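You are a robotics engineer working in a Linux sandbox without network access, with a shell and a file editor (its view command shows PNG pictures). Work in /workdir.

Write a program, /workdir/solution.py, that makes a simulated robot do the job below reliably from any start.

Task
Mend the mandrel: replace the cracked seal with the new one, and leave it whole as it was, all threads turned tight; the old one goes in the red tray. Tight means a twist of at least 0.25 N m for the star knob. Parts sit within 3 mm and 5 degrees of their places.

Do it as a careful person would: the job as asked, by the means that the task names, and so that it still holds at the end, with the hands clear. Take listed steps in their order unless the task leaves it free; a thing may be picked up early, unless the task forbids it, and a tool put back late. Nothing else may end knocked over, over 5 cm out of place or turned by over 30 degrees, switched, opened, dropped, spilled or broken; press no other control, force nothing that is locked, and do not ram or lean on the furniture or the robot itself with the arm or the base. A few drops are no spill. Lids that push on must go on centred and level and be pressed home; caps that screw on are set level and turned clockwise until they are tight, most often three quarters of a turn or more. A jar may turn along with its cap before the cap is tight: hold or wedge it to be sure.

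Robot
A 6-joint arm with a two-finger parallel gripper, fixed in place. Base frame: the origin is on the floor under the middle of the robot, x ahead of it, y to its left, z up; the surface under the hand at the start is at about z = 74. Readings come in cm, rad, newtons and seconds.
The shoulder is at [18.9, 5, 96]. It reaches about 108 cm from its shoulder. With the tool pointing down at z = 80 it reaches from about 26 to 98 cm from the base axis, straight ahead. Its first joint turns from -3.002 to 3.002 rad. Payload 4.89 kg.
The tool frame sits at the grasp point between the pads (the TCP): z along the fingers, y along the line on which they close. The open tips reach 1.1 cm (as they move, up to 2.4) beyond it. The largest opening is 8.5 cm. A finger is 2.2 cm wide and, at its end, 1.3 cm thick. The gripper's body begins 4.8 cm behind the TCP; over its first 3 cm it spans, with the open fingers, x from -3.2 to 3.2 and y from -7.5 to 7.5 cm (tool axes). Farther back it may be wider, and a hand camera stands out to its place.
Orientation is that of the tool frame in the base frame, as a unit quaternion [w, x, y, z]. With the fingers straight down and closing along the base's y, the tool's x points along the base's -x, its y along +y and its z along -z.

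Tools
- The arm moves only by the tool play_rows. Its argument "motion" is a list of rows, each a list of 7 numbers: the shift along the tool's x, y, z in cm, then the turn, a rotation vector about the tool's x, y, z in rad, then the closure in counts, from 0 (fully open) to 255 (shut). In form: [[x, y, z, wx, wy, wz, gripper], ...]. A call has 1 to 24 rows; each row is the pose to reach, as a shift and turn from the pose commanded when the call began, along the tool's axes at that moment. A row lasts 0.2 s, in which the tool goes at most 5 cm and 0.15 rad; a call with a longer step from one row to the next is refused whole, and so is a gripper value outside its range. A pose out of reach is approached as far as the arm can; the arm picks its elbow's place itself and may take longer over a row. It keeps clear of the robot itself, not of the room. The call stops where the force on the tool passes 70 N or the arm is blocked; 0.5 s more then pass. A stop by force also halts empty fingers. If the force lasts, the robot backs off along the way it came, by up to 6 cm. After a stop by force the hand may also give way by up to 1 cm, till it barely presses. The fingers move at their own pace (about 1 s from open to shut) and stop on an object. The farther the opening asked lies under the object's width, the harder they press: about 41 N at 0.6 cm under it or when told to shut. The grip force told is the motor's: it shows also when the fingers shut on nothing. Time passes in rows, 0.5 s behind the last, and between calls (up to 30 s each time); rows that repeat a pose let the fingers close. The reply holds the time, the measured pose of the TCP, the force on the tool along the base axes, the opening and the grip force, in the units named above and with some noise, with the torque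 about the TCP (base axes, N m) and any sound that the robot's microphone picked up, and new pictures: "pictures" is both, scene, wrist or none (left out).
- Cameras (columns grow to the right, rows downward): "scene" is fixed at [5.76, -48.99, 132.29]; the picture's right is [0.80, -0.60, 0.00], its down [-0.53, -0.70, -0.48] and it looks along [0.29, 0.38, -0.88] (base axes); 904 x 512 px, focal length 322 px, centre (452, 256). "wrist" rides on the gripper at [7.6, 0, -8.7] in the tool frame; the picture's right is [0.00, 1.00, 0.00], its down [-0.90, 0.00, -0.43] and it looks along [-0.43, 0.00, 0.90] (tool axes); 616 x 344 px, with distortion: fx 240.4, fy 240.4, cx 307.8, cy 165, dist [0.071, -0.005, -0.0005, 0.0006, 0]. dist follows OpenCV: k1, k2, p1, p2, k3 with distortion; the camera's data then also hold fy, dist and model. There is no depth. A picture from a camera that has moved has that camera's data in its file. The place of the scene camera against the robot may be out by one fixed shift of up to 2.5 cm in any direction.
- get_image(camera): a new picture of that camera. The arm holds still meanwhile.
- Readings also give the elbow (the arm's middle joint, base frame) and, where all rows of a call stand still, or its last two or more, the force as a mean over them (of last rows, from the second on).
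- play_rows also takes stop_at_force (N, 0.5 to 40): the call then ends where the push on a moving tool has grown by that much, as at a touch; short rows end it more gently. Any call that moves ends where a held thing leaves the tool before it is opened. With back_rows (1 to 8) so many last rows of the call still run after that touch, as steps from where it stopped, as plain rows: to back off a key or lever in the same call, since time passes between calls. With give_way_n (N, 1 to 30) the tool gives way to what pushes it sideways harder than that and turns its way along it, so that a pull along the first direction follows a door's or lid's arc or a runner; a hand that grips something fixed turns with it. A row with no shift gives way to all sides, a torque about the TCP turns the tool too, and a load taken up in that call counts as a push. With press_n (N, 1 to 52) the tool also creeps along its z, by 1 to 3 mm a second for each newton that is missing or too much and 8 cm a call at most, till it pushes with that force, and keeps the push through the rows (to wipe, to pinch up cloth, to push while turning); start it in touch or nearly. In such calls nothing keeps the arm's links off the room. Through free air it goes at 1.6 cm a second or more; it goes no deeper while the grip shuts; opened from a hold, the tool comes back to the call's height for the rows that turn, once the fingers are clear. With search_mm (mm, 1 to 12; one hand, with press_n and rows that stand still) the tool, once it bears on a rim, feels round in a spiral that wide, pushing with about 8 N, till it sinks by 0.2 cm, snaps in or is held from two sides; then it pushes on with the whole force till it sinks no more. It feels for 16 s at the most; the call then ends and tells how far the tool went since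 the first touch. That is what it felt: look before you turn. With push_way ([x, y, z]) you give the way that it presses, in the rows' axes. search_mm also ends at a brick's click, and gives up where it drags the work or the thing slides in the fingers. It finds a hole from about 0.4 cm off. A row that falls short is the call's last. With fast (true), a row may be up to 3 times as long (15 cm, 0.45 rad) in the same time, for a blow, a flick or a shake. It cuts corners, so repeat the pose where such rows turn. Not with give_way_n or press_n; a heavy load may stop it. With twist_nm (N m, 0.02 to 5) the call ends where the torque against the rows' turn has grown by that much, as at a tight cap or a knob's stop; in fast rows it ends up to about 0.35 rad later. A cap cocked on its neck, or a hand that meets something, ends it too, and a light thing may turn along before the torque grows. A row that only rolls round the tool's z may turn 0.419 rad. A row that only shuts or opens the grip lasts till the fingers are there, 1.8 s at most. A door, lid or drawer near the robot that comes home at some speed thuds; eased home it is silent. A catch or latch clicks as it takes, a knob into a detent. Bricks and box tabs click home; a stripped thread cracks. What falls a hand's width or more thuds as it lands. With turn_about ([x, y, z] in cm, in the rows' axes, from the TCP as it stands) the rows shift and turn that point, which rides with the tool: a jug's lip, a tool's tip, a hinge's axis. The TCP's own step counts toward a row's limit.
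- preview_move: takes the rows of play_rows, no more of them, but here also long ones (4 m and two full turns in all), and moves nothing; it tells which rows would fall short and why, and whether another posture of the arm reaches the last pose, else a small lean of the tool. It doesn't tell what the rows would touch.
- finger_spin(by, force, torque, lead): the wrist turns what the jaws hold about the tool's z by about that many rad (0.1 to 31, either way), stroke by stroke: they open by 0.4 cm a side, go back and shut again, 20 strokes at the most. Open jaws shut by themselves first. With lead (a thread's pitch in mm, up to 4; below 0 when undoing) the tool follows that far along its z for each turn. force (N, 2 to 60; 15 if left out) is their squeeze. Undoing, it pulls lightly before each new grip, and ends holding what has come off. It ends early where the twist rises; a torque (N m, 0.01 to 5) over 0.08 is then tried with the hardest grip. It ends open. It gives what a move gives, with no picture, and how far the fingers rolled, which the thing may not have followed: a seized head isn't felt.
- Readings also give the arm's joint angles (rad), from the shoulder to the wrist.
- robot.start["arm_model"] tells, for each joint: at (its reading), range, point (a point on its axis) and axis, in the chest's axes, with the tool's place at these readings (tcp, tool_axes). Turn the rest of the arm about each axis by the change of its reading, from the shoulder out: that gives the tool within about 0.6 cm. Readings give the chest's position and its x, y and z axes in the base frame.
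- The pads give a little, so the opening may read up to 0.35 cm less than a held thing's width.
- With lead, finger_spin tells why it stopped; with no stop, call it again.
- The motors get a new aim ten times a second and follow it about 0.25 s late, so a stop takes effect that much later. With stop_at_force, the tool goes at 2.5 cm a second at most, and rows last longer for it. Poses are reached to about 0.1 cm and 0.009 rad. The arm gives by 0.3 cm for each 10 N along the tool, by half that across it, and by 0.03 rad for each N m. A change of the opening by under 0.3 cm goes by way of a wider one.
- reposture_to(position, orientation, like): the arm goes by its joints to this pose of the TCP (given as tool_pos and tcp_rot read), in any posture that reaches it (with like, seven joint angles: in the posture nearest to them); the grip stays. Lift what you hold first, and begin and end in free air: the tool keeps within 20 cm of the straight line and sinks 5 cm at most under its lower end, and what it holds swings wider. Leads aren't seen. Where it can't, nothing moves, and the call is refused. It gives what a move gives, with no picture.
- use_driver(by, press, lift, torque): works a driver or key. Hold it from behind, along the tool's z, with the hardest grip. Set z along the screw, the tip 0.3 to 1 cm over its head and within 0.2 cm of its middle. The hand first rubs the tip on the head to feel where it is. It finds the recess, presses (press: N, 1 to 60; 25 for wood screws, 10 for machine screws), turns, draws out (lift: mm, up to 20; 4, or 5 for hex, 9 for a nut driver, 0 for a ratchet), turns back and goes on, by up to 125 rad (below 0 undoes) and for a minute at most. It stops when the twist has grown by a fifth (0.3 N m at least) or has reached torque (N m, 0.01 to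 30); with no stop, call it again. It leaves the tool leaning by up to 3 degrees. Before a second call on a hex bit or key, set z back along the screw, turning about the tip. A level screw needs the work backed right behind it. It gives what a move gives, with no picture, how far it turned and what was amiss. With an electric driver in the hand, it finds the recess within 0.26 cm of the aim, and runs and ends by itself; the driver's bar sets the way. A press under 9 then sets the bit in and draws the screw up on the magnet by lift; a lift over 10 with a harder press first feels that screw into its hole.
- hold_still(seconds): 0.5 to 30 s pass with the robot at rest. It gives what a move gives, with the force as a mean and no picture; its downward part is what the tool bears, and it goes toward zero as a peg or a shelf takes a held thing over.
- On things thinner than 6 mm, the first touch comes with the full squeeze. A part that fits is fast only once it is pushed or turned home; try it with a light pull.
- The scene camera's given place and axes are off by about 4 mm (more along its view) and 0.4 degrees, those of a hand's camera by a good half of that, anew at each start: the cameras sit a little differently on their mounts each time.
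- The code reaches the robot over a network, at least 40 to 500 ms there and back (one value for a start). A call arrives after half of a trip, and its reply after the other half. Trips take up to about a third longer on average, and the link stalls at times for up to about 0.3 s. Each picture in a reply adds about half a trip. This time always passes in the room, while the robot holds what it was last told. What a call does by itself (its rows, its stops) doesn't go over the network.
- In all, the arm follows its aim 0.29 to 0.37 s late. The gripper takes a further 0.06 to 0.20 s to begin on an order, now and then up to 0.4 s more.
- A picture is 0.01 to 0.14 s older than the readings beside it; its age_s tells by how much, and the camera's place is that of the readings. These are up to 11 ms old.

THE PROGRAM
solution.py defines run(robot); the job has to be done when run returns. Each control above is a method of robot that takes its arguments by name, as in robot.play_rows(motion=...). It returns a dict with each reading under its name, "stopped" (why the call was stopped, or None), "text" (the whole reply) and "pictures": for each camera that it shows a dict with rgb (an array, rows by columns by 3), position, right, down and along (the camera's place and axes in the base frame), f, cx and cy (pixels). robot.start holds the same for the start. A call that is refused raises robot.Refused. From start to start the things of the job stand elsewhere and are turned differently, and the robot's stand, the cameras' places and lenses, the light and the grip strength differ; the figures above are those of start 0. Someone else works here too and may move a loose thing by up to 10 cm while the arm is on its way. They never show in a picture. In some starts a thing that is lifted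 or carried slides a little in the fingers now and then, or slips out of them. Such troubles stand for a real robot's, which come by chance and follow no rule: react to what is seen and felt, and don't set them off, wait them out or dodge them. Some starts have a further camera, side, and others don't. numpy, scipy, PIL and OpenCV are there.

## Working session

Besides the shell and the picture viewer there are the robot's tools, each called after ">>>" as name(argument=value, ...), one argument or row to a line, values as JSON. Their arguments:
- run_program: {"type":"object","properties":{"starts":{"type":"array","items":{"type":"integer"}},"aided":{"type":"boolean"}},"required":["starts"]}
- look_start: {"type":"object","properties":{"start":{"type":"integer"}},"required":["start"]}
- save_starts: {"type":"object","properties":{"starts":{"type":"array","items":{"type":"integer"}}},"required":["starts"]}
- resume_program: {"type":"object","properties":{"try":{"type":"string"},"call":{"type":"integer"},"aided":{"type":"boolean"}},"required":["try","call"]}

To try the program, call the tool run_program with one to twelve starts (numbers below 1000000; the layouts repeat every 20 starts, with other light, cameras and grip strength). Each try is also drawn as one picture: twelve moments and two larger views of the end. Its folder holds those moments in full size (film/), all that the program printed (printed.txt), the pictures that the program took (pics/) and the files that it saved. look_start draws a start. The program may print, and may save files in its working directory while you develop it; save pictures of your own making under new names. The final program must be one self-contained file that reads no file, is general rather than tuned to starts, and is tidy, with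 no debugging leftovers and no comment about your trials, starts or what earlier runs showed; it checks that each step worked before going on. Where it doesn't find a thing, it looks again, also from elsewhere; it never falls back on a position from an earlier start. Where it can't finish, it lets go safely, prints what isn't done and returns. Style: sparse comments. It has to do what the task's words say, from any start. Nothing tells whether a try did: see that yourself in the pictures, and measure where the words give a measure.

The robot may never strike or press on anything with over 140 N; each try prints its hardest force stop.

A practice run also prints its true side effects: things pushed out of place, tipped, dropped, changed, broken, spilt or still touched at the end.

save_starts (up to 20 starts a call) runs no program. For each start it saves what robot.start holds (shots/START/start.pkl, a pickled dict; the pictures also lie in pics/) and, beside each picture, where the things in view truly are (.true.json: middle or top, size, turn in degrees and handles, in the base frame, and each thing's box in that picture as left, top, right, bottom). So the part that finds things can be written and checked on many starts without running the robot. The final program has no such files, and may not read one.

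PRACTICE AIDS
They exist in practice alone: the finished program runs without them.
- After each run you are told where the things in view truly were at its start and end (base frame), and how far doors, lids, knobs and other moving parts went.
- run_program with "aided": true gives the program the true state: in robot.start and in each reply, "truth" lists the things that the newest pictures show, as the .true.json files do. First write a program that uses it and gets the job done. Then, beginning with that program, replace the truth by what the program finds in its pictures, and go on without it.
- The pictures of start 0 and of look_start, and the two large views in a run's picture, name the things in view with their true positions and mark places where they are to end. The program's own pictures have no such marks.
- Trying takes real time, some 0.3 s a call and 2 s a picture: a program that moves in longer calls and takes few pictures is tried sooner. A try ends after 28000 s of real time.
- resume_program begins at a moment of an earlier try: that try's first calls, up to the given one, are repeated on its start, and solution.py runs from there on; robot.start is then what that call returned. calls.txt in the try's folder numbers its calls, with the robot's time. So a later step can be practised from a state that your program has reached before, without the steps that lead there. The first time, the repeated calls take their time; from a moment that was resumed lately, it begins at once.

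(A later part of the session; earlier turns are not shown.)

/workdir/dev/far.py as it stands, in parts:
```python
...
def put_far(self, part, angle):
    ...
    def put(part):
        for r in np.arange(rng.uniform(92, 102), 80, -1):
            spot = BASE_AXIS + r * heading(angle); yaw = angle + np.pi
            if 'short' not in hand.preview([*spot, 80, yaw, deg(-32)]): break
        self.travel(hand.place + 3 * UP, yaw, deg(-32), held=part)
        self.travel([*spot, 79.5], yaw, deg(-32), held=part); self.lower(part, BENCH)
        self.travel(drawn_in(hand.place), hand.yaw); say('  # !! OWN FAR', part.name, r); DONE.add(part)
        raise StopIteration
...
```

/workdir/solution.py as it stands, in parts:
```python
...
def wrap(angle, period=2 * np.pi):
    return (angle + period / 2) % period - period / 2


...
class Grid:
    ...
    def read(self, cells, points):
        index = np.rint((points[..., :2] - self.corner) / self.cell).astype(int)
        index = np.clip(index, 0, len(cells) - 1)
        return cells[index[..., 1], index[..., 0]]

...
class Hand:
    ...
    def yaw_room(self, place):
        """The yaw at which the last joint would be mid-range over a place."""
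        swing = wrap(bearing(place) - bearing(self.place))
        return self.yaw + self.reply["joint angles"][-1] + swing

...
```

```bash
cd /workdir; cat src/d_job.py
```

```text
# ---------------------------------------------------------------- the job

TIGHT = 0.4  # N m, with a margin over what is asked
ATTEMPTS = 12


class Job:
    def __init__(self, robot):
        self.robot, self.hand = robot, Hand(robot)
        position, rotation = camera_pose(robot.start["pictures"]["wrist"])
        inverse = self.hand.rotation.inv()
        self.mount = inverse.apply(position - self.hand.place), inverse * rotation
        self.gains = self.bench = None
        self.home = self.hand.yaw
        self.half_turns = 0

    # ------------------------------------------------------------ moving and looking

    def view(self):
        """The wrist picture of the last move."""
        hand, picture = self.hand, self.hand.reply["pictures"]["wrist"]
        hand.steady()
        gains = mat_gains(picture["rgb"]) if self.gains is None else self.gains
        view = View(picture, gains, hand.place + hand.rotation.apply(self.mount[0]), hand.rotation * self.mount[1])
        if self.bench:
            self.bench.add(view)
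        return view

    def scene_view(self):
        picture = self.robot.get_image(camera="scene")["pictures"]["scene"]
        return View(picture, mat_gains(picture["rgb"]), *camera_pose(picture), on_hand=False)

    def travel(self, place, yaw, lean=0.0, held=None, **options):
        """To a pose, clear of what is on the map.

        A part is carried slowly and low, so that it does not bounce far if it slips out.
        """
        hand, end = self.hand, np.array([*place, yaw, lean])
        change = end - hand.pose
        step = 1.2 if held else 3.5
        rows = int(max(norm(change[:2]) / step, norm(change[3:]) / TURN_STEP)) + 1
        poses = np.linspace(hand.pose, end, 4 * rows + 1)
        if self.bench:
            needed = self.bench.resting_z(hand.points(), poses, 0.8, without=held) + (1.5 if held else 2)
            apart = abs(np.subtract.outer(*[np.arange(len(poses))] * 2))
            needed = np.minimum((needed - np.maximum(apart - 2, 0) * step / 4).max(1), TRAVEL_Z)
        else:
            needed = np.full(len(poses), max(hand.place[2], place[2]))
        poses[:, 2] = np.maximum(poses[:, 2].min() if held else poses[:, 2], needed)
        poses[0, 2] = max(poses[0, 2], hand.place[2])
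        end[2] = max(end[2], poses[-1, 2]) if self.bench else end[2]
        if not hand.follow([*poses[::4], end], step=step, **options):
            stopped = hand.reply["stopped"]
            raise Failed(f"the arm was stopped: {stopped}") if stopped else OutOfReach("a place is out of reach")

    def swing_clear(self, spot):
        """Swings the arm about its base while the post on its stand bars the straight way to a spot."""
        hand = self.hand
        for _ in range(10):
            if "meet the robot" not in hand.preview([*spot, TRAVEL_Z, hand.yaw, 0]):
                return
            arm = hand.place[:2] - BASE_AXIS
            swing = deg(3) * np.sign(wrap(bearing(spot - BASE_AXIS) - bearing(arm)))
            hand.move([*(BASE_AXIS + turned(arm, swing)), hand.place[2]], hand.yaw + swing)

    def look(self, spot, z, yaw):
        """A picture from over a spot, or from as near to it as the arm reaches."""
        spot = np.array(spot[:2], float)
        for _ in range(25):
            if self.hand.reaches([*spot, z, self.hand.yaw, 0]):
                break
            spot -= 2 * heading(bearing(spot)) * np.sign(norm(spot) - 50)
        self.hand.width = OPEN
        try:
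            self.travel([*spot, z], yaw, settle=1, pictures="wrist")
        except OutOfReach:
            self.hand.move(self.hand.place, settle=1, pictures="wrist")
        return self.view()

    def align(self):
        """Corrects the tracked place of the hand by the plate's screws."""
        self.hand.move(self.hand.place, settle=1, pictures="wrist")
        stud, angle = self.bench.stud, self.bench.plate_angle
        pairs = match_screws(screw_heads(self.view(), stud), stud, angle, 0.7)
        if len(pairs) >= 2:
            self.hand.place[:2] -= np.mean([head - stud - turned(screw, angle) for head, screw in pairs], 0)

    # ------------------------------------------------------------ finding things

    def plate_guesses(self):
        picture = self.robot.start["pictures"]["wrist"]
        views = [View(picture, mat_gains(picture["rgb"]), *camera_pose(picture)), self.scene_view()]
        found = sorted((entry for view in views for entry in plate_candidates(view)), key=lambda entry: -entry[0])
        yield from (centre for _, centre in found[:3])
        start = bearing(self.robot.start["tool_pos"])
        for swing in (0, -30, 30, -60, 60, -90, 90):
            spot = 62 * heading(start + deg(swing))
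            found = plate_candidates(self.look(spot, TRAVEL_Z + 4, self.hand.yaw_room(spot)))
            yield from (centre for _, centre in sorted(found, key=lambda entry: -entry[0])[:2])

    def find_mandrel(self):
        hand = self.hand
        hand.move([*hand.place[:2], max(hand.place[2], TRAVEL_Z)], lean=0)
        for guess in self.plate_guesses():
            self.swing_clear(guess)
            middle = hand.yaw_room(guess)
            view = self.look(guess + 4 * heading(middle), TRAVEL_Z, middle)
            plate = plate_pose(view, guess)
            if plate and self.measure_mandrel(*plate):
                return
        raise Failed("the mandrel was not found")

    def measure_mandrel(self, centre, angle):
        """Looks at the plate from round about, which also shows how the camera sits on the hand."""
        hand = self.hand
        middle = hand.yaw_room(centre)
        front = middle + wrap(angle + np.pi / 2 - middle, np.pi)
        self.home = np.clip(front, middle - deg(40), middle + deg(40))
        views = [self.look(centre, TRAVEL_Z, self.home)]
        self.gains = mat_gains(hand.reply["pictures"]["wrist"]["rgb"])
        views += [self.look(centre, BENCH + up, self.home + deg(turn))
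                  for up, turn in ((22, 55), (16, 110), (13, 0), (16, -110), (22, -55))]
        result = calibrate(views, centre, angle)
        if result is None:
            self.gains = None
            hand.move([*hand.place[:2], TRAVEL_Z], self.home)
            return False
        centre, angle, shift, twist = result
        self.mount = self.mount[0] + self.mount[1].apply(shift), self.mount[1] * twist
        self.bench = Bench(centre, angle, front)
        for view in views:
            view.position, view.rotation = view.position + view.rotation.apply(shift), view.rotation * twist
            self.bench.add(view)
        for part, z in ((OLD_SEAL, SEAT + 0.9), (KNOB, SEAT + 3.55)):
            self.bench.parts[part] = Pose(np.array([*centre, z]), Rotation.identity())
        return True

    def sightings(self, part, view):
        """Places where the view shows a patch of the part's colour and size."""
        grid = Grid(self.bench.stud, 70, 0.2)
        plane = grid.at(BENCH + 2.5)
        shown = view.sample("unhidden", plane)
        spots = [blob.mean(0) for material in part.materials
                 for blob in grid.blobs(view.sample(material, plane), 4, 42, 0.9)
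                 if cv2.minEnclosingCircle(blob)[1] < 4.8]
        card = self.bench.card & ~self.bench.mat
        return [spot for spot in spots if norm(spot - BASE_AXIS) < REACH
                and grid.read(shown, spot) > 0.5 and not self.bench.grid.read(card, spot)]

    def overviews(self, near):
        """Views of ever more of the bench."""
        yield self.look(near, BENCH + 22, self.home)
        yield self.look(near, TRAVEL_Z, self.home + deg(60))
        yield self.scene_view()
        for aside, ahead in ((0, 12), (-25, 5), (25, 5), (-25, -12), (25, -12), (-50, 0), (50, 0)):
            spot = self.bench.stud + turned(np.array([ahead, aside]), self.bench.front)
            yield self.look(spot, TRAVEL_Z, self.hand.yaw_room(spot))

    def locate(self, part):
        """The part's pose, searched for from where it was last known."""
        known = self.bench.parts.get(part)
        near = known.centre[:2] if known else self.bench.stud
        for least_match in (part.good_match, 0.8 * part.good_match):
            tried = []
            for view in self.overviews(near):
                spots = sorted(self.sightings(part, view), key=lambda spot: norm(spot - near))
                for spot in spots[:4]:
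                    if all(norm(spot - other) > 2.5 for other in tried):
                        tried.append(spot)
                        pose = self.inspect(part, spot, least_match)
                        if pose:
                            self.bench.parts[part] = pose
                            return pose
        raise Failed(f"the {part.name} was not found")

    def inspect(self, part, spot, least_match):
        """The pose of the part near a spot, from three sides; None if it is not there."""
        for _ in range(3):
            views = [self.look(spot, BENCH + 13, self.home + deg(turn)) for turn in (-85, 85, 0)]
            seen = [[s for s in self.sightings(part, view) if norm(s - spot) < 12] for view in views]
            nearest = [min(spots, key=lambda s: norm(s - spot)) for spots in seen if spots]
            close = [s for s in nearest if norm(s - spot) < 3.5]
            pose = fit_pose(part, views, np.array([*np.mean(close or [spot], 0), BENCH + 2.5]), self.bench.stud)
            bottom = part.points(pose)[:, 2].min()
            if pose.match > least_match and BENCH - 0.8 < bottom < STUD_TOP + 2:
                if bottom < BENCH + 0.35:
                    pose.centre[2] += BENCH - bottom
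                return pose
            if not seen[-1] or norm(nearest[-1] - spot) < 1:
                return None
            spot = nearest[-1]
        return None

    def locate_tray(self):
        near = self.bench.tray[0] if self.bench.tray else self.bench.stud
        for view in self.overviews(near):
            tray = tray_pose(view, self.bench.stud)
            tray = tray and tray_pose(self.look(tray[0] - 3 * heading(self.home), BENCH + 22, self.home), tray[0])
            if tray:
                self.bench.tray = tray
                return
        raise Failed("the red tray was not found")

    # ------------------------------------------------------------ picking and placing

    def grasp_poses(self, part, pose):
        """Tool poses from which to shut on the part, the most promising first."""
        bench, width = self.bench, 2 * part.radius + 1.3
        middle = self.hand.yaw_room(pose.centre)
        if deg(10) < pose.tilt < deg(170):
            yaws = bearing(pose.axis) + np.pi * np.arange(-2, 4)
        elif part is KNOB:
            yaws = pose.spin + deg(np.arange(-360, 540, 60))
        else:
            yaws = self.home + deg(np.arange(-90, 91, 15))
        yaws = yaws[(abs(yaws - middle) < deg(160)) & (abs(yaws - self.home) < deg(170))]
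        grip = pose.centre + part.grip_point * pose.axis
        bottom = part.points(pose)[:, 2].min()
        tools = []
        for yaw, lean in product(yaws, deg([0, -12, -24, -30, 12, 24])):
            back = -tool_rotation(yaw, lean).apply(UP)
            z = max(grip[2] + back[2], bottom + 0.4 + 2.1 * back[2] + 1.1 * abs(np.sin(lean)))
            tools.append([*(grip + back * (z - grip[2]) / back[2]), yaw, lean])
        tools = np.array(tools)
        cost = 0.25 * abs(tools[:, 3] - self.home) + 20 * abs(tools[:, 4])
        cost += sum(bench.clash(hand_points(width), tools, margin, part) for margin in (0.25, 0.75))
        if part is KNOB:
            # The hand leans far only one way, so a lying knob's head should be on the camera's side.
            cost += 2 * (pose.axis[:2] @ heading(tools[:, 3]) < -0.5)
        return tools[np.argsort(cost)]

    def pick(self, part, pose, skip):
        """Shuts the fingers on the part and lifts it; False if that did not work."""
        hand = self.hand
        reached = (tool for tool in self.grasp_poses(part, pose) if hand.reaches(tool + [0, 0, 6, 0, 0]))
        choices = list(islice(reached, skip + 1))
        if not choices:
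            raise Failed(f"the {part.name} is out of reach")
        tool = choices[-1]
        hand.width = 2 * part.radius + 1.3
        self.travel(tool[:3] + 6 * UP, *tool[3:], settle=1, pictures="wrist")
        now = Outlines(part, [self.view()], pose.centre, self.bench.stud).fit(pose, (0, 1))
        if now.match < 0.7 * pose.match or norm(now.centre - pose.centre) > 0.8:
            return False
        tool[:3] += now.centre - pose.centre
        hand.move([*tool[:2], hand.place[2]])
        if not hand.feel_to(tool[2], step=0.3):
            hand.feel_to(hand.place[2] + 0.5, force=15)
        if hand.place[2] < tool[2] + 1.4 and abs(hand.fingers(0) - 2 * part.radius) < 0.7:
            hand.hold(part.points(now))
            on_stud = norm(pose.centre[:2] - self.bench.stud) < 2.5
            rise = max(STUD_TOP + 1.5 - part.points(pose)[:, 2].min(), 1) if on_stud else 1.5
            if hand.feel_to(hand.place[2] + rise, step=0.5, force=20):
                self.bench.parts[part] = now
                return True
            hand.feel_to(tool[2])
        self.release(part)
        return False

    def release(self, part):
        hand = self.hand
        if hand.held_width:
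            self.note(part)
        hand.fingers(2 * part.radius + 1.5)
        hand.feel_to(hand.place[2] + 1.5, step=0.5, force=15)
        hand.move(hand.place + 5 * UP, step=2)

    def note(self, part):
        """Maps the part as standing under the hand."""
        centre = self.hand.place + self.hand.rotation.apply(self.hand.load).mean(0)
        self.bench.parts[part] = Pose(centre, Rotation.identity())

    def lower(self, part, floor):
        """Sets the held part down on what is under it and lets go."""
        hand = self.hand
        hand.feel_to(floor - hand.rotation.apply(hand.load)[:, 2].min() - 0.5)
        self.release(part)

    def stand_aside(self, part):
        """Sets the held part down on free mat, leaning the hand to bring it nearer upright."""
        hand, bench = self.hand, self.bench
        axis = hand.rotation.inv().apply(bench.parts[part].axis)
        lean = np.arctan2(axis[0], -axis[2])
        lean = part.most_lean if abs(lean) > deg(150) else np.clip(lean, deg(-30), part.most_lean)
        self.travel(drawn_in(hand.place), self.home, hand.lean, held=part, settle=1, pictures="wrist")
        self.view()
        tools, cost = [], []
        for rank, spot in enumerate(bench.free_spots(hand.place)):
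            across = hand.yaw_room(spot) + deg([-110, -90, -70, 70, 90, 110])
            for yaw in [self.home] if abs(lean) < deg(3) else across:
                tools.append([*spot, BENCH - tool_rotation(yaw, lean).apply(hand.load)[:, 2].min(), yaw, lean])
                cost.append(0.2 * rank + 0.1 * abs(yaw - self.home))
        tools = np.reshape(tools, (-1, 5))
        for tool in tools[np.argsort(cost + bench.clash(hand_points(hand.held_width + 2), tools, 1.0, part))]:
            if hand.reaches(tool) and hand.reaches(tool + [0, 0, 8, 0, 0]):
                if abs(lean - hand.lean) > deg(5):
                    self.travel(tool[:3], tool[3], hand.lean, held=part)
                self.travel(tool[:3], *tool[3:], held=part)
                self.lower(part, BENCH)
                self.travel(hand.place, hand.yaw)
                return
        raise Failed(f"there is no free place for the {part.name}")

    def bring(self, part, is_there, put):
        """Looks for the part, picks it up and puts it, until it is seen to be there."""
        misses = 0
        for _ in range(ATTEMPTS):
            pose = self.locate(part)
            if is_there(pose):
                return pose
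            try:
                if part is KNOB and self.knob_on_stud(pose):
                    self.unscrew(pose)
                    put(part)
                elif not self.pick(part, pose, skip=misses // 2):
                    misses += 1
                elif pose.tilt > deg(6) or abs(self.hand.lean) > deg(3):
                    self.stand_aside(part)
                else:
                    put(part)
            except OutOfReach:
                misses += 1
                if self.hand.held_width:
                    self.lower(part, BENCH)
            except Slipped:
                self.after_slip(part)
        raise Failed(f"the {part.name} could not be brought to its place")

    def after_slip(self, part):
        print(f"The {part.name} slipped out of the fingers; looking for it.")
        self.bench.parts[part] = Pose(np.array([*self.hand.place[:2], BENCH + 2]), Rotation.identity())
        self.hand.move(self.hand.place + 6 * UP, step=2)
        self.travel(drawn_in(self.hand.place), self.hand.yaw)

    def put_in_tray(self, part):
        """Lowers the held part once the tray is seen to be right under it."""
        for _ in range(4):
            centre, angle = self.bench.tray
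            yaw = self.home + wrap(angle + np.pi / 2 - self.home, np.pi)
            self.travel([*centre, TRAY_RIM + 2.5 + part.height], yaw, held=part, settle=1, pictures="wrist")
            self.bench.tray, seen = track_tray(self.view(), centre, angle)
            if seen < 0.2:
                break
            if norm(self.bench.tray[0] - centre) < 1:
                return self.lower(part, TRAY_FLOOR)
        self.stand_aside(part)
        self.locate_tray()

    def put_on_stud(self, part):
        """Lowers the held part over the stud, feeling for the way in if it stops high."""
        hand, stud = self.hand, self.bench.stud
        below = -hand.rotation.apply(hand.load)[:, 2].min()
        seated = (STUD_TOP - 0.75 if part is KNOB else SEAT) + below
        self.travel([*stud, STUD_TOP + 1.5 + below], self.home, held=part)
        self.align()
        hand.move([*stud, hand.place[2]], settle=1)
        hand.feel_to(seated - 1)
        held = False
        for _ in range(3):
            before = hand.place[2]
            if before < seated + 0.15:
                break
            held = hand.search()
            if part is KNOB or hand.place[2] > before - 0.2:
                break
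        if hand.place[2] - below < STUD_TOP + (0.7 if held else -0.5):
            hand.move(hand.place + 0.15 * UP)
            self.release(part)
        else:
            hand.feel_to(STUD_TOP + 2 + below, step=0.5, force=20)
            self.stand_aside(part)

    # ------------------------------------------------------------ the knob's thread

    def straddle(self, pose, turn):
        """Brings the open fingers down beside the flats of the knob on the stud."""
        hand, stud = self.hand, self.bench.stud
        middle = hand.yaw_room(stud)
        wanted = np.clip(self.home, middle - deg(25), middle + deg(25))
        yaw = wanted + turn + wrap(pose.spin - wanted - turn, deg(60))
        z = np.clip(pose.centre[2] + KNOB.height / 2, SEAT + 5.3, SEAT + 6.2)
        hand.width = 2 * KNOB.radius + 1.3
        self.travel([*stud, z + 5], yaw)
        self.align()
        hand.move([*stud, hand.place[2]])
        if not hand.feel_to(z, step=0.4, force=8):
            raise Failed("the fingers did not get round the star knob")

    def grip_knob(self):
        if abs(self.hand.fingers(0) - 2 * KNOB.radius) > 0.8:
            raise Failed("the fingers lost the star knob")

    def unscrew(self, pose):
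        """Half turns under a light pull, until the knob comes away."""
        hand, pull = self.hand, 0.4
        self.straddle(pose, -np.pi / 2)
        for _ in range(40):
            self.half_turns += 1
            self.grip_knob()
            hand.roll(-np.pi, rise=PITCH / 2 + pull, settle=2)
            z = hand.place[2]
            if hand.force[2] > -3.5:
                hand.hold(KNOB.points(Pose(hand.place - KNOB.height / 2 * UP, Rotation.identity())))
                if hand.feel_to(z + 0.8, step=0.1, force=7):
                    hand.feel_to(STUD_TOP + 1.5 + KNOB.height, step=0.5, force=20)
                    return
                hand.move([*hand.place[:2], z])
            hand.fingers(2 * KNOB.radius + 1.2)
            hand.roll(np.pi, rise=-pull)
        raise Failed("the star knob did not come off")

    def screw_on(self, pose):
        """Half turns until the knob is tight; returns how many it took, or None."""
        hand = self.hand
        self.straddle(pose, np.pi / 2)
        start = hand.yaw
        for count in range(1, self.half_turns + 9):
            self.grip_knob()
            free = hand.roll(np.pi, rise=-PITCH / 2, rate=0.135, twist_nm=0.3)
            if not free and self.tighten():
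                return count
            hand.fingers(2 * KNOB.radius + 1.2)
            back = deg(60) * np.floor((start - hand.yaw) / deg(60) + 0.2)
            hand.roll(-back)
        return None

    def tighten(self):
        """Small turns until two readings show the twist."""
        twists = [0.0]
        for _ in range(12):
            self.hand.roll(0.035, settle=2)
            twists.append(self.hand.reply["ft_torque"][2])
            if sorted(twists)[-2] >= TIGHT:
                print(f"The star knob took a twist of {max(twists):.2f} N m.")
                return True
        return False

    # ------------------------------------------------------------ the steps

    def on_stud(self, pose, lowest, highest):
        centred = norm(pose.centre[:2] - self.bench.stud) < 0.35
        return centred and pose.tilt < deg(8) and lowest < pose.centre[2] < highest

    def knob_on_stud(self, pose):
        return self.on_stud(pose, SEAT + 2.5, STUD_TOP + 1.7)

    def in_tray(self, pose):
        self.locate_tray()
        centre, angle = self.bench.tray
        inside = (abs(turned(pose.centre[:2] - centre, -angle)) < TRAY_HALF - 1.5).all()
        return inside and pose.centre[2] < TRAY_FLOOR + 2

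    def set_aside(self, pose):
        return norm(pose.centre[:2] - self.bench.stud) > 8.5 and pose.tilt < deg(6)

    def take_knob_off(self):
        self.bring(KNOB, self.set_aside, self.stand_aside)

    def discard_old_seal(self):
        self.bring(OLD_SEAL, self.in_tray, self.put_in_tray)

    def fit_new_seal(self):
        self.bring(NEW_SEAL, lambda pose: self.on_stud(pose, SEAT, SEAT + 1.5), self.put_on_stud)

    def put_knob_back(self):
        for _ in range(3):
            count = self.screw_on(self.bring(KNOB, self.knob_on_stud, self.put_on_stud))
            self.release(KNOB)
            if count and count >= self.half_turns - 3:
                return
            needed = self.half_turns
            self.take_knob_off()
            self.half_turns = needed
        raise Failed("the star knob would not screw home")

    def check_mandrel(self):
        if not self.on_stud(self.locate(KNOB), SEAT + 3, SEAT + 4.3):
            raise Failed("the star knob does not sit on the seal")

    def let_go(self):
        """Sets down what is held and takes the hand clear."""
        hand = self.hand
        try:
            if hand.held_width:
                hand.feel_to(BENCH + 1)
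        except Slipped:
            pass
        hand.fingers(max(hand.reply["grip_width"], 6.8))
        hand.move(hand.place + 6 * UP, step=2)
        hand.move(drawn_in(np.array([*hand.place[:2], max(hand.place[2], BENCH + 24)])), step=2)


def run(robot):
    job = Job(robot)
    steps = [
        ("find the mandrel", job.find_mandrel),
        ("take the star knob off", job.take_knob_off),
        ("put the cracked seal in the red tray", job.discard_old_seal),
        ("fit the new seal", job.fit_new_seal),
        ("screw the star knob on tight", job.put_knob_back),
        ("check that the cracked seal is still in the tray", job.discard_old_seal),
        ("check the mandrel", job.check_mandrel),
    ]
    for i, (_, step) in enumerate(steps):
        try:
            step()
        except Exception as error:
            print(f"Stopped: {error}. Not done: {'; '.join(name for name, _ in steps[i:])}.")
            break
    job.let_go()
```

```bash
cd /workdir; python3 - <<'E'
p='dev/far.py'; s=open(p).read()
s=s.replace("yaw = angle + np.pi\n","mid = hand.yaw_room(spot); yaw = mid + wrap(angle + np.pi - mid)\n")
s=s.replace("rng.uniform(92, 102)","rng.uniform(90, 99)")
open(p,'w').write(s)
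E
cat dev/build.sh; cat dev/tail.py | head -60; sh dev/build.sh dev/tail.py dev/far.py; tail -25 solution.py | head -12
```

```text
cd /workdir; cat src/a_vision.py src/b_fit.py src/c_hand.py src/d_job.py "$@" > solution.py; python3 -m py_compile solution.py && wc -l solution.py


# ======== development logging
import pickle, time, traceback, sys
np.set_printoptions(precision=2, suppress=True, linewidth=200)
LOG = open('log.txt', 'w'); REC = []; STATE = {'n': 0, 'truth': {}}
def say(*a): print(*a, file=LOG, flush=True)
class Proxy:
    def __init__(s, r): s.r = r; s.start = r.start; s.Refused = r.Refused
    def __getattr__(s, name):
        def call(**kw):
            r = getattr(s.r, name)(**kw); STATE['n'] += 1
            for x in r.get('truth', []): STATE['truth'][x['name']] = x
            who = [f.name for f in traceback.extract_stack()[:-1] if f.name not in ('w', 'play', 'follow', 'run', '_run', '<module>')][-3:]
            if name == 'play_rows':
                extra = [l[:230] for l in r['text'].split('\n') if not l.startswith(('chest', 'elbow', 'joint', 'time', 'tool', 'tcp', 'wrist', 'mean', 'ft_', 'grip'))]
                x = measured_pose(r)[1].apply([1, 0, 0])
                say(STATE['n'], '.'.join(who), 't', r['time_s'], 'p', r['tool_pos'], 'yaw %.0f lean %.0f' % (np.degrees(bearing(x)), np.degrees(np.arcsin(x[2]))), 'F', r.get('mean force', r['wrist_force']), 'Mz', r['ft_torque'][2], 'w', r['grip_width'], *extra)
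            elif name == 'preview_move' and 'short' in r['text']: say(STATE['n'], who, r['text'][:110])
            return r
        return call
def show(x):
    if isinstance(x, Pose): return 'Pose %s tilt %.0f spin %.0f match %.2f misfit %.2f' % (x.centre, np.degrees(x.tilt), np.degrees(x.spin), x.match, x.misfit)
    if isinstance(x, Part):
        t = STATE['truth'].get(x.name); return x.name + (' <%s tilt %s yaw %s>' % (t['centre'], t['tilt'], t['yaw']) if t else '')
    if isinstance(x, (list, tuple)): return '[' + ', '.join(map(show, x[:4])) + ']'
    if isinstance(x, (np.ndarray, bool, int, float, np.bool_, type(None))): return str(x)
    return '.'
def trace(owner, name):
    f = getattr(owner, name) if isinstance(owner, type) else owner[name]
    def w(*a, **k):
        t0 = time.process_time(); r = f(*a, **k)
        say('  #', name, *[show(x) for x in a if show(x) != '.' and show(x)[:2] != '[.'], '->', show(r), 'cpu %.1f' % (time.process_time() - t0)); return r
    setattr(owner, name, w) if isinstance(owner, type) else owner.__setitem__(name, w)
for n in ('fit_pose', 'plate_pose', 'calibrate'): trace(globals(), n)
for n in ('inspect', 'pick', 'stand_aside', 'put_on_stud', 'put_in_tray', 'unscrew', 'screw_on', 'in_tray', 'after_slip'): trace(Job, n)
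trace(Bench, 'free_spots')
_view = Job.view
def view(self):
    v = _view(self)
    REC.append(dict(n=STATE['n'], who=[f.name for f in traceback.extract_stack()[-6:-1]], picture=self.hand.reply['pictures']['wrist'], gains=self.gains, position=v.position, rotation=v.rotation.as_matrix(), truth=self.hand.reply.get('truth'), stud=self.bench and self.bench.stud))
    return v
Job.view = view
_fit = Outlines.fit
def fit(self, start, free):
    p = _fit(self, start, free)
    if len(self.patches) == 1: say('  # hover', show(self.part), show(p), 'moved', p.centre - start.centre)
    return p
Outlines.fit = fit
_run = run
def run(robot):
    try: _run(Proxy(robot))
    finally: pickle.dump(REC, open('views.pkl', 'wb'))
1278 solution.py
def run(robot):
    try: _run(Proxy(robot))
    finally: pickle.dump(REC, open('views.pkl', 'wb'))

# ======== development: parts put far out
rng = np.random.default_rng()
def put_far(self, part, angle):
    hand = self.hand
    def put(part):
        for r in np.arange(rng.uniform(90, 99), 80, -1):
            spot = BASE_AXIS + r * heading(angle); mid = hand.yaw_room(spot); yaw = mid + wrap(angle + np.pi - mid)
            if 'short' not in hand.preview([*spot, 80, yaw, deg(-32)]): break
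```

```bash
cd /workdir; cat src/a_vision.py
```

```text
"""Replace the mandrel's cracked seal.

The wrist camera finds each part by its colour and outline, before it is picked up and again after
it is put down. Lengths are in cm, angles in rad.
"""
from dataclasses import dataclass
from itertools import combinations, islice, product

import cv2
import numpy as np
from scipy.optimize import least_squares
from scipy.spatial.transform import Rotation

BENCH = 74.0
PLATE_HALF = np.array([6.0, 5.0])
PLATE_TOP = BENCH + 2.2
SCREWS = np.array([[4.8, 3.8], [-4.8, 3.8], [-4.8, -3.8], [4.8, -3.8]])
SEAT = BENCH + 3.4
STUD_TOP = BENCH + 6.8
PITCH = 0.15
TRAY_HALF = np.array([7.5, 5.5])
TRAY_FLOOR = BENCH + 0.4
TRAY_RIM = BENCH + 3.5
MAT_COLOUR = np.array([112, 140, 122], np.float32)
UP = np.array([0.0, 0.0, 1.0])
deg = np.radians
norm = np.linalg.norm


class Failed(Exception):
    """The job cannot go on."""


class OutOfReach(Failed):
    """The arm fell short of a pose."""


class Slipped(Exception):
    """The held part has left the fingers."""


def ramp(x, low, high):
    return np.clip((x - low) / (high - low), 0, 1)


def wrap(angle, period=2 * np.pi):
    return (angle + period / 2) % period - period / 2


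def heading(angle):
    return np.array([np.cos(angle), np.sin(angle)])


def bearing(vector):
    return np.arctan2(vector[1], vector[0])


def turned(points, angle):
    return points @ np.array([heading(angle), heading(angle + np.pi / 2)])


def disc(radius):
    return cv2.getStructuringElement(cv2.MORPH_ELLIPSE, (2 * round(radius) + 1,) * 2)


# ---------------------------------------------------------------- pictures

def mat_gains(rgb):
    """Channel gains that give the green mat its usual colour."""
    pixels = cv2.blur(rgb, (7, 7))[::3, ::3].reshape(-1, 3).astype(np.float32) + 1
    pixels = pixels[(pixels[:, 1] > 70) & (pixels[:, 1] < 240)]
    if len(pixels) < 200:
        return np.ones(3, np.float32)
    tint = np.log(pixels[:, [0, 2]] / pixels[:, [1]])
    green = -tint.sum(1) - 0.5 * abs(tint[:, 0] - tint[:, 1])
    alike = green > np.quantile(green, 0.97)
    for _ in range(2):
        alike = norm(tint - np.median(tint[alike], 0), axis=1) < 0.08
    return MAT_COLOUR / np.median(pixels[alike], 0)


def colour_masks(rgb, gains):
    """How much each pixel looks like each material, from 0 to 1."""
    image = cv2.GaussianBlur(rgb.astype(np.float32), (0, 0), 0.7) * gains
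    r, g, b = cv2.split(image)
    most, least = image.max(2), image.min(2)
    chroma = (most - least) / (most + least + 20)
    warm = ramp((r - g) / (r + g + 10), 0.06, 0.14)
    rubber = ramp((g - b) / np.maximum(r - b, 5), 0.14, 0.24)
    vivid = np.maximum(ramp((r - b) / (r + b + 10), 0.5, 0.6), ramp(r, 145, 175))
    green = (g - (r + b) / 2) / (g + 10)
    dark = ramp(g, 118, 82) * ramp((most - least) / (g + 40), 0.13, 0.07)
    blue = ramp((b - g) / (b + g + 10), -0.03, 0.03) * ramp((b - r) / (b + r + 10), 0.05, 0.13)
    white = ramp(least, 175, 195) * ramp(chroma, 0.1, 0.06)
    return {
        "orange": warm * rubber * vivid,
        "brown": warm * rubber * (1 - vivid),
        "red": warm * (1 - rubber) * ramp(r - b, 15, 30),
        "blue": blue,
        "dark": dark,
        "grey": np.maximum(dark, ramp(green, 0.09, 0.04) * ramp(chroma, 0.1, 0.06)),
        "white": white,
        "light": b / 255,
        "mat": ramp(green, 0.05, 0.1) * ramp(chroma, 0.3, 0.22) * (1 - warm) * (1 - blue) * (1 - dark),
        "bare": 1 - np.maximum.reduce([warm, blue, dark, white, ramp(chroma, 0.22, 0.3)]),
    }


class Grid:
    """A square of cells on a level plane."""

    def __init__(self, centre, half, cell):
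        self.cell = cell
        self.corner = np.asarray(centre[:2]) - half
        steps = np.arange(0, 2 * half, cell)
        self.points = self.corner + np.stack(np.meshgrid(steps, steps), -1)

    def at(self, z):
        return np.dstack([self.points, np.full(self.points.shape[:2], z)])

    def read(self, cells, points):
        index = np.rint((points[..., :2] - self.corner) / self.cell).astype(int)
        index = np.clip(index, 0, len(cells) - 1)
        return cells[index[..., 1], index[..., 0]]

    def blobs(self, mask, smallest, largest, thinnest=0):
        """Outlines of the patches whose area is within the limits."""
        solid = cv2.morphologyEx((mask > 0.5).astype(np.uint8), cv2.MORPH_OPEN, disc(thinnest / 2 / self.cell))
        count, labels, stats, _ = cv2.connectedComponentsWithStats(solid)
        return [self.points[labels == i].astype(np.float32) for i in range(1, count)
                if smallest < stats[i, cv2.CC_STAT_AREA] * self.cell ** 2 < largest]


class View:
    """One picture, with the pose of its camera (axes: right, down, along)."""

    def __init__(self, picture, gains, position, rotation, on_hand=True):
        self.lens = np.array([[picture["f"], 0, picture["cx"]],
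                              [0, picture.get("fy", picture["f"]), picture["cy"]], [0, 0, 1]])
        self.distortion = picture.get("dist", [0] * 5)
        self.masks = colour_masks(picture["rgb"], gains)
        v, u = np.indices(picture["rgb"].shape[:2])
        fingers = (v - picture["cy"] > 0.1 * picture["f"]) & (abs(u - picture["cx"]) > 0.27 * picture["f"])
        self.masks["unhidden"] = np.float32(~(fingers & on_hand))
        self.position, self.rotation = np.asarray(position, float), rotation

    def sample(self, material, points):
        """A material's mask where a 2-D array of points appears; 0 outside the picture."""
        local = (points - self.position) @ self.rotation.as_matrix()
        x, y = np.moveaxis(local[..., :2] / np.maximum(local[..., 2:], 1e-3), -1, 0)
        k1, k2, p1, p2, k3 = self.distortion
        rr = np.minimum(x * x + y * y, 4)
        radial = 1 + rr * (k1 + rr * (k2 + rr * k3))
        u = self.lens[0, 0] * (x * radial + 2 * p1 * x * y + p2 * (rr + 2 * x * x)) + self.lens[0, 2]
        v = self.lens[1, 1] * (y * radial + p1 * (rr + 2 * y * y) + 2 * p2 * x * y) + self.lens[1, 2]
        u, v = (np.clip(c, -9, 9999).astype(np.float32) for c in (u, v))
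        return cv2.remap(self.masks[material], u, v, cv2.INTER_LINEAR)

    def blobs(self, material, grid, z, *limits):
        return grid.blobs(self.sample(material, grid.at(z)), *limits)


def plate_candidates(view):
    """Blue patches of the plate's size, each as the share of mat round it and its centre."""
    grid = Grid([0, 0], 100, 0.3)
    found = []
    for blob in view.blobs("blue", grid, PLATE_TOP, 35, 220, 1.6):
        centre = np.array(cv2.minAreaRect(blob)[0])
        around = Grid(centre, 11, 0.5)
        outside = norm(around.points - centre, axis=2) > 8
        found.append((view.sample("mat", around.at(BENCH))[outside].mean(), centre))
    return [entry for entry in found if entry[0] > 0.2]


def screw_heads(view, near):
    """Round dark spots of a screw head's size on blue."""
    grid = Grid(near, 12, 0.06)
    light, blue = (view.sample(material, grid.at(PLATE_TOP)) for material in ("light", "blue"))
    around = cv2.morphologyEx(light, cv2.MORPH_CLOSE, disc(0.9 / grid.cell))
    heads = []
    for spot in grid.blobs(light < 0.7 * around, 0.45, 1.7, 0.3):
        centre = spot.mean(0)
        rim = centre + 0.9 * heading(np.arange(0, 2 * np.pi, 0.3)).T
        roundness = len(spot) * grid.cell ** 2 / (np.pi * cv2.minEnclosingCircle(spot)[1] ** 2)
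        if roundness > 0.75 and grid.read(blue, rim).mean() > 0.6:
            heads.append(centre)
    return heads


def match_screws(heads, centre, angle, within):
    """Pairs of a seen head and its offset on the plate."""
    expected = centre + turned(SCREWS, angle)
    return [(head, SCREWS[i]) for head in heads for i in range(4) if norm(head - expected[i]) < within]


def plate_pose(view, near):
    """Centre and direction of the plate whose screws show, or None."""
    heads = screw_heads(view, near)
    for a, b in combinations(heads, 2):
        for screw in SCREWS[:2]:
            centre, angle = (a + b) / 2, wrap(bearing(a - b) - bearing(screw), np.pi)
            if len(match_screws(heads, centre, angle, 0.5)) == 4:
                return centre, angle
    return None


def calibrate(views, centre, angle):
    """The plate's pose and the error of the camera's mount, from the screws in several views."""
    sightings = [(view, view.rotation.inv().apply([*head, PLATE_TOP] - view.position), screw)
                 for view in views for head, screw in match_screws(screw_heads(view, centre), centre, angle, 1.6)]
    if len(sightings) < 3 * len(views):
        return None

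    def residuals(values):
        shift, twist = values[3:6], Rotation.from_rotvec(values[6:])
        errors = []
        for view, ray, screw in sightings:
            eye, ray = view.position + view.rotation.apply(shift), (view.rotation * twist).apply(ray)
            hit = eye + ray * (PLATE_TOP - eye[2]) / ray[2]
            errors.extend((hit[:2] - values[:2] - turned(screw, values[2])) / 0.06)
        return np.array([*errors, *shift / 0.3, *values[6:] / 0.008])

    result = least_squares(residuals, [*centre, angle, 0, 0, 0, 0, 0, 0], loss="soft_l1", x_scale="jac")
    if np.median(abs(result.fun)) > 2.5:
        return None
    return result.x[:2], result.x[2], result.x[3:6], Rotation.from_rotvec(result.x[6:])


def tray_pose(view, near):
    """Centre and long direction of the tray, if the view shows all of it."""
    for blob in view.blobs("red", Grid(near, 40, 0.25), TRAY_RIM - 0.5, 110, 280, 1.0):
        centre, (a, b), angle = cv2.minAreaRect(blob)
        if (abs(sorted([a, b], reverse=True) - 2 * TRAY_HALF - 0.6) < 1.6).all():
            return np.array(centre), deg(angle) + (a < b) * np.pi / 2
    return None


def track_tray(view, centre, angle):
    """The tray's pose nearest to the given one that fits a partial view, and the share of it seen."""
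    grid, offsets = Grid(centre, 24, 0.4), Grid([0, 0], 10, 0.4).points
    red, mat = (view.sample(material, grid.at(TRAY_RIM)) for material in ("red", "mat"))
    fits = []
    for turn in deg(np.arange(-45, 46, 5)):
        box = np.float32((abs(turned(offsets, -angle - turn)) < TRAY_HALF).all(2))
        seen, bare = (cv2.filter2D(mask, -1, box / box.sum()) for mask in (red, mat))
        score = seen - bare - 0.006 * norm(grid.points - centre, axis=2) - 0.03 * abs(turn)
        best = np.unravel_index(score.argmax(), score.shape)
        fits.append((score[best], (grid.points[best], angle + turn), seen[best]))
    return max(fits, key=lambda fit: fit[0])[1:]
```

```bash
cd /workdir; cat src/b_fit.py
```

```text
# ---------------------------------------------------------------- poses of the parts

def cylinder_outline(eye, rays, low, high, radius, lobes=0.0, bore=0.0, rounding=0.15):
    """Signed distance of each ray from the outline of a cylinder along z."""
    rise = np.where(abs(rays[2]) < 1e-4, 1e-4, rays[2])
    spread = rays[0] ** 2 + rays[1] ** 2 + 1e-9
    ends = np.sort([(low + rounding - eye[2]) / rise, (high - rounding - eye[2]) / rise], 0)
    nearest = -(eye[0] * rays[0] + eye[1] * rays[1]) / spread

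    def beyond(along, radius):
        x, y = eye[0] + along * rays[0], eye[1] + along * rays[1]
        r = np.sqrt(x * x + y * y) + 1e-6
        slope = (x * rays[0] + y * rays[1]) / r / rise
        if lobes:
            radius = radius + lobes * np.cos(6 * np.arctan2(y, x))
            slope = slope * ((along == ends[0]) | (along == ends[1]))
        return (r - radius) / np.sqrt(1 + slope * slope)

    offsets = np.linspace(-1.2, 1.2, 5) if lobes else np.zeros(1)
    along = np.clip(nearest + offsets[:, None, None] / np.sqrt(spread), *ends)
    beside = np.hypot(eye[0] + nearest * rays[0], eye[1] + nearest * rays[1]) - radius - lobes
    outside = np.maximum(beyond(along, radius - rounding).min(0) - rounding, beside)
    if bore:
        outside = np.maximum(outside, -beyond(ends, bore + rounding).max(0) - rounding)
    return outside


def draw_seal(eye, rays, fill):
    ring = fill(cylinder_outline(eye, rays, -0.9, 0.9, 2.6, bore=1.0))
    return [(ring, ring)]


def draw_knob(eye, rays, fill):
    """The knob's black plastic, and the whole knob with its steel washer."""
    head = fill(cylinder_outline(eye, rays, 0.25, 1.75, 2.04, lobes=0.21, rounding=0.25))
    hub = fill(cylinder_outline(eye, rays, -1.5, 0.5, 1.05))
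    washer = fill(cylinder_outline(eye, rays, -1.75, -1.35, 2.2, rounding=0.05))
    black = np.maximum(head, hub)
    whole = np.maximum(black, washer)
    if eye[2] > -1.75:
        return [(black, whole), (whole, whole)]
    bore = fill(cylinder_outline(eye, rays, -1.76, -1.74, 0.52, rounding=0))
    black = np.maximum(black * (1 - washer), bore)
    return [(black, black), (whole, whole)]


@dataclass(eq=False)
class Part:
    name: str
    materials: dict
    draw: callable
    radius: float
    height: float
    grip_point: float
    most_lean: float
    good_match: float

    def points(self, pose):
        """Points on the part's two end faces."""
        face = [r * self.radius * heading(a) for r in (0, 0.5, 1) for a in deg(np.arange(0, 360, 20))]
        return pose.centre + pose.rotation.apply([[*p, end * self.height / 2] for p in face for end in (-1, 1)])


NEW_SEAL = Part("new seal", {"orange": 1}, draw_seal, 2.6, 1.8, 0.0, deg(45), 0.72)
OLD_SEAL = Part("cracked seal", {"brown": 1}, draw_seal, 2.6, 1.8, 0.0, deg(45), 0.72)
KNOB = Part("star knob", {"dark": 1, "grey": 0.6}, draw_knob, 2.25, 3.5, 1.0, deg(70), 0.58)


@dataclass
class Pose:
    centre: np.ndarray
    rotation: Rotation
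    match: float = 0.0
    misfit: float = np.inf

    @property
    def axis(self):
        return self.rotation.apply(UP)

    @property
    def tilt(self):
        return np.arccos(np.clip(self.axis[2], -1, 1))

    @property
    def spin(self):
        return bearing(self.rotation.apply([1, 0, 0]))


class Outlines:
    """Fits a part's drawn outline to what some views show around a point."""

    def __init__(self, part, views, around, stud, cell=0.14, half=4.2):
        self.part, self.cell, self.patches = part, cell, []
        steps = np.arange(-half, half, cell / 2)
        for view in views:
            sight = (around - view.position) / norm(around - view.position)
            across = np.cross(sight, view.rotation.apply([0, 1, 0]))
            across /= norm(across)
            points = around + steps[:, None, None] * np.cross(sight, across) + steps[:, None] * across
            seen = [cv2.blur(view.sample(material, points), (3, 3))[::2, ::2] for material in part.materials]
            rays = points[::2, ::2] - view.position
            rays = np.moveaxis(rays / norm(rays, axis=2, keepdims=True), 2, 0)
            clear = cylinder_outline(view.position - [*stud, 0], rays, SEAT, STUD_TOP, 0.9) > 0.1
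            clear &= view.sample("unhidden", points[::2, ::2]) > 0.9
            self.patches.append((view.position, rays.astype(np.float32), seen, clear))

    def compare(self, pose, swell):
        def fill(distance):
            return 0.5 - 0.5 * np.tanh((distance - swell) / (0.7 * self.cell))

        inverse = pose.rotation.as_matrix().T.astype(np.float32)
        for position, rays, seen, clear in self.patches:
            eye = inverse @ (position - pose.centre).astype(np.float32)
            drawn = self.part.draw(eye, np.tensordot(inverse, rays, 1), fill)
            for limits, mask, weight in zip(drawn, seen, self.part.materials.values()):
                yield np.clip(mask, *limits) * clear, mask * clear, weight

    def fit(self, start, free):
        """Free are any of the shifts x, y, z (0-2) and the turns about the part's axes (3-5)."""
        def unpack(values):
            change = np.zeros(7)
            change[[*free, 6]] = values
            return Pose(start.centre + change[:3], start.rotation * Rotation.from_rotvec(change[3:6] / 2)), change[6]

        def residuals(values):
            errors = np.concatenate([weight * cv2.GaussianBlur(drawn - seen, (0, 0), 0.8).ravel()
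                                     for drawn, seen, weight in self.compare(*unpack(values))])
            # What is seen but not drawn may be a shadow or another thing, so it counts less.
            errors[errors < 0] *= 0.6
            return np.concatenate([errors, 0.1 * values, 20 * values[-1:]]) * self.cell

        def slopes(values):
            here = residuals(values)
            return np.array([residuals(values + step) - here for step in 0.02 * np.eye(len(values))]).T / 0.02

        result = least_squares(residuals, np.zeros(len(free) + 1), slopes, method="lm", max_nfev=12, ftol=1e-3)
        pose, swell = unpack(result.x)
        pose.misfit = result.cost
        pose.match = self.overlap(pose, swell)
        return pose

    def overlap(self, pose, swell):
        """How well drawn and seen agree on and near the part, in the worst of the views."""
        sums = []
        for drawn, seen, weight in self.compare(pose, swell):
            near = cv2.dilate((drawn > 0.5).astype(np.uint8), disc(0.6 / self.cell))
            sums.append([weight * np.minimum(drawn, seen).sum(), weight * (np.maximum(drawn, seen) * near).sum()])
        shared, total = np.reshape(sums, (len(self.patches), -1, 2)).sum(1).T
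        shown = total * self.cell ** 2 > 4
        return min(shared[shown] / total[shown]) if 2 * shown.sum() > len(shown) else 0.0


def fit_pose(part, views, around, stud):
    """The part's pose from several views, however it lies; level unless the views say otherwise."""
    rough = Outlines(part, views, around, stud, cell=0.35, half=5)
    if part is KNOB:
        level = [(spin, tilt, 0) for spin in (0, 30) for tilt in (0, 180)]
        tilted = [(way, tilt, 30) for way in range(0, 360, 60) for tilt in (40, 90, 140)]
    else:
        level = [(0, 0, 0)]
        tilted = [(way, tilt, 0) for way in range(0, 360, 60) for tilt in (25, 70)]

    def best(starts, free):
        poses = [rough.fit(Pose(around, Rotation.from_euler("ZYZ", start, degrees=True)), free) for start in starts]
        poses.sort(key=lambda pose: pose.misfit)
        return [fine.fit(pose, free) for pose in poses[:2]]

    fine = Outlines(part, views, around, stud, half=5)
    flat, free = (min(best(*group), key=lambda pose: pose.misfit)
                  for group in ((level, (0, 1, 2, 5)), (tilted, range(6))))
    pose = flat if flat.misfit < 1.1 * free.misfit + 0.12 else free
    if part is not KNOB and pose.axis[2] < 0:
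        pose.rotation = pose.rotation * Rotation.from_rotvec([np.pi, 0, 0])
    return pose
```

>>> run_program(
  starts=[306,254,234,326,334,314],
  aided=true,
)

```text
start 306: the program ran to its end; ended at 1057 s after 552 calls; force stops 0; side effects: none; picture: runs/033_start306/film.png
truly, at the start (base frame, cm): new seal middle [71.9, -64.9, 74.9], turned -151.0 degrees; star knob middle [50.0, -51.0, 80.9], turned -180.0 degrees; cracked seal middle [50.0, -51.0, 78.3], turned -180.0 degrees; red tray top [31.4, -64.5, 74.4], turned -157.0 degrees; tray middle [31.4, -64.5, 75.7], turned -157.0 degrees
truly, at the end (base frame, cm): new seal middle [50.0, -51.0, 78.3], turned 170.0 degrees; star knob middle [50.0, -51.0, 80.9], turned -93.0 degrees; cracked seal middle [31.3, -64.7, 75.3], turned -157.0 degrees; red tray top [31.4, -64.5, 74.4], turned -157.0 degrees; tray middle [31.4, -64.5, 75.7], turned -157.0 degrees; leaflet middle [73.5, -83.7, 87.3], turned 176.0 degrees
truly, parts that move: ball valve lever turns from 90 (shut) to 0 (open) degrees: 0 at the start, 0 to 0 on the way, 0 at the end
The star knob took a twist of 0.93 N m.

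start 254: the program ran to its end; ended at 983 s after 453 calls; force stops 0; side effects: none; picture: runs/033_start254/film.png
truly, at the start (base frame, cm): new seal middle [74.1, -55.4, 74.9], turned -154.0 degrees; star knob middle [50.0, -61.0, 80.9], turned -180.0 degrees; cracked seal middle [50.0, -61.0, 78.3], turned -180.0 degrees; red tray top [30.0, -65.9, 74.4], turned -168.0 degrees
truly, at the end (base frame, cm): new seal middle [50.0, -61.0, 78.3], turned -141.0 degrees; star knob middle [50.0, -61.0, 80.9], turned 73.0 degrees; cracked seal middle [29.9, -65.9, 75.3], turned -168.0 degrees; red tray top [30.0, -65.9, 74.4], turned -168.0 degrees; tray middle [30.0, -65.9, 75.7], turned -168.0 degrees; leaflet middle [64.6, -93.4, 87.3], turned -174.0 degrees
truly, parts that move: ball valve lever turns from 90 (shut) to 0 (open) degrees: 0 at the start, 0 to 0 on the way, 0 at the end
The star knob took a twist of 0.51 N m.

start 234: the program ran to its end; ended at 946 s after 489 calls; force stops 0; side effects: none; picture: runs/033_start234/film.png
truly, at the start (base frame, cm): new seal middle [74.1, -55.4, 74.9], turned -154.0 degrees; star knob middle [50.0, -61.0, 80.9], turned 180.0 degrees; cracked seal middle [50.0, -61.0, 78.3], turned 180.0 degrees; red tray top [29.9, -65.9, 74.4], turned -168.0 degrees
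truly, at the end (base frame, cm): new seal middle [50.0, -61.0, 78.3], turned -140.0 degrees; star knob middle [50.0, -61.0, 80.9], turned -49.0 degrees; cracked seal middle [29.9, -65.9, 75.3], turned -168.0 degrees; red tray top [29.9, -65.9, 74.4], turned -168.0 degrees; tray middle [29.9, -65.9, 75.7], turned -168.0 degrees; leaflet middle [64.6, -93.4, 87.3], turned -174.0 degrees
truly, parts that move: ball valve lever turns from 90 (shut) to 0 (open) degrees: 0 at the start, 0 to 0 on the way, 0 at the end
The star knob took a twist of 0.46 N m.

start 326: the program ran to its end; ended at 1204 s after 536 calls; force stops 0; side effects: none; picture: runs/033_start326/film.png
truly, at the start (base frame, cm): new seal middle [71.8, -64.9, 74.9], turned -151.0 degrees; star knob middle [50.0, -51.0, 80.9], turned 180.0 degrees; cracked seal middle [50.0, -51.0, 78.3], turned 180.0 degrees; red tray top [31.3, -64.5, 74.4], turned -157.0 degrees
truly, at the end (base frame, cm): new seal middle [50.0, -50.9, 78.3], turned -135.0 degrees; star knob middle [50.0, -51.0, 80.9], turned 30.0 degrees; cracked seal middle [31.2, -64.8, 75.3], turned -157.0 degrees; red tray top [31.4, -64.5, 74.4], turned -157.0 degrees; tray middle [31.4, -64.5, 75.7], turned -157.0 degrees; leaflet middle [73.5, -83.7, 87.3], turned 176.0 degrees
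truly, parts that move: ball valve lever turns from 90 (shut) to 0 (open) degrees: 0 at the start, 0 to 0 on the way, 0 at the end
The new seal slipped out of the fingers; looking for it.
The star knob took a twist of 0.67 N m.

start 334: the program ran to its end; ended at 1003 s after 458 calls; force stops 0; side effects: none; picture: runs/033_start334/film.png
truly, at the start (base frame, cm): new seal middle [74.1, -55.4, 74.9], turned -154.0 degrees; star knob middle [50.0, -61.0, 80.9], turned 180.0 degrees; cracked seal middle [50.0, -61.0, 78.3], turned 180.0 degrees; red tray top [29.9, -65.9, 74.4], turned -168.0 degrees; tray middle [29.9, -65.9, 75.7], turned -168.0 degrees
truly, at the end (base frame, cm): new seal middle [50.0, -61.0, 78.3], turned -140.0 degrees; star knob middle [50.0, -61.0, 80.9], turned -13.0 degrees; cracked seal middle [30.7, -65.8, 75.3], turned -169.0 degrees; red tray top [29.9, -65.9, 74.4], turned -168.0 degrees; tray middle [29.9, -65.9, 75.7], turned -168.0 degrees; leaflet middle [64.6, -93.4, 87.3], turned -174.0 degrees
truly, parts that move: ball valve lever turns from 90 (shut) to 0 (open) degrees: 0 at the start, 0 to 0 on the way, 0 at the end
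The star knob took a twist of 0.50 N m.

start 314: the program ran to its end; ended at 944 s after 445 calls; force stops 0; side effects: none; picture: runs/033_start314/film.png
truly, at the start (base frame, cm): new seal middle [74.1, -55.4, 74.9], turned -154.0 degrees; star knob middle [50.0, -61.0, 80.9], turned -180.0 degrees; cracked seal middle [50.0, -61.0, 78.3], turned -180.0 degrees; red tray top [30.0, -65.9, 74.4], turned -168.0 degrees; tray middle [30.0, -65.9, 75.7], turned -168.0 degrees
truly, at the end (base frame, cm): new seal middle [50.0, -61.0, 78.3], turned -142.0 degrees; star knob middle [50.0, -61.0, 80.9], turned 111.0 degrees; cracked seal middle [29.8, -65.8, 75.3], turned -168.0 degrees; red tray top [30.0, -65.9, 74.4], turned -168.0 degrees; tray middle [30.0, -65.9, 75.7], turned -168.0 degrees; leaflet middle [64.6, -93.4, 87.3], turned -174.0 degrees
truly, parts that move: ball valve lever turns from 90 (shut) to 0 (open) degrees: 0 at the start, 0 to 0 on the way, 0 at the end
The star knob took a twist of 0.61 N m.
```

```bash
cd /workdir; sh dev/build.sh; tail -5 solution.py; grep -n "open(\|pickle\|truth" solution.py; ls runs/033_start306/pics | head -8; ls runs/033_start306/pics | wc -l; ls dev
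```

```text
1203 solution.py
            step()
        except Exception as error:
            print(f"Stopped: {error}. Not done: {'; '.join(name for name, _ in steps[i:])}.")
            break
    job.let_go()
000_scene.json
000_scene.png
000_wrist.json
000_wrist.png
002_scene.json
002_scene.png
005_wrist.json
005_wrist.png
198
a.png
aided.py
b.png
base.py
build.sh
c.png
campose.py
chaos.py
clean_v1.py
crop.py
d.png
e1.py
e2.py
e3.py
e4.py
e5.py
e6.py
e7.py
ev.py
far.py
far_full.py
geo.py
geo2.py
lg.py
lib.py
m.png
mont.py
off.py
probe.py
pv.py
sel.py
sets.py
sheet.py
sheet0.png
sheet1.png
sheet2.png
sheet3.png
sheet4.png
stat.py
sub.py
sum.py
t1.py
t10.py
t11.py
t12.py
t2.py
t3.py
t4.py
t5.py
t6.py
t7.py
t8.py
t9.py
tail.py
z.png
zoom.py
```

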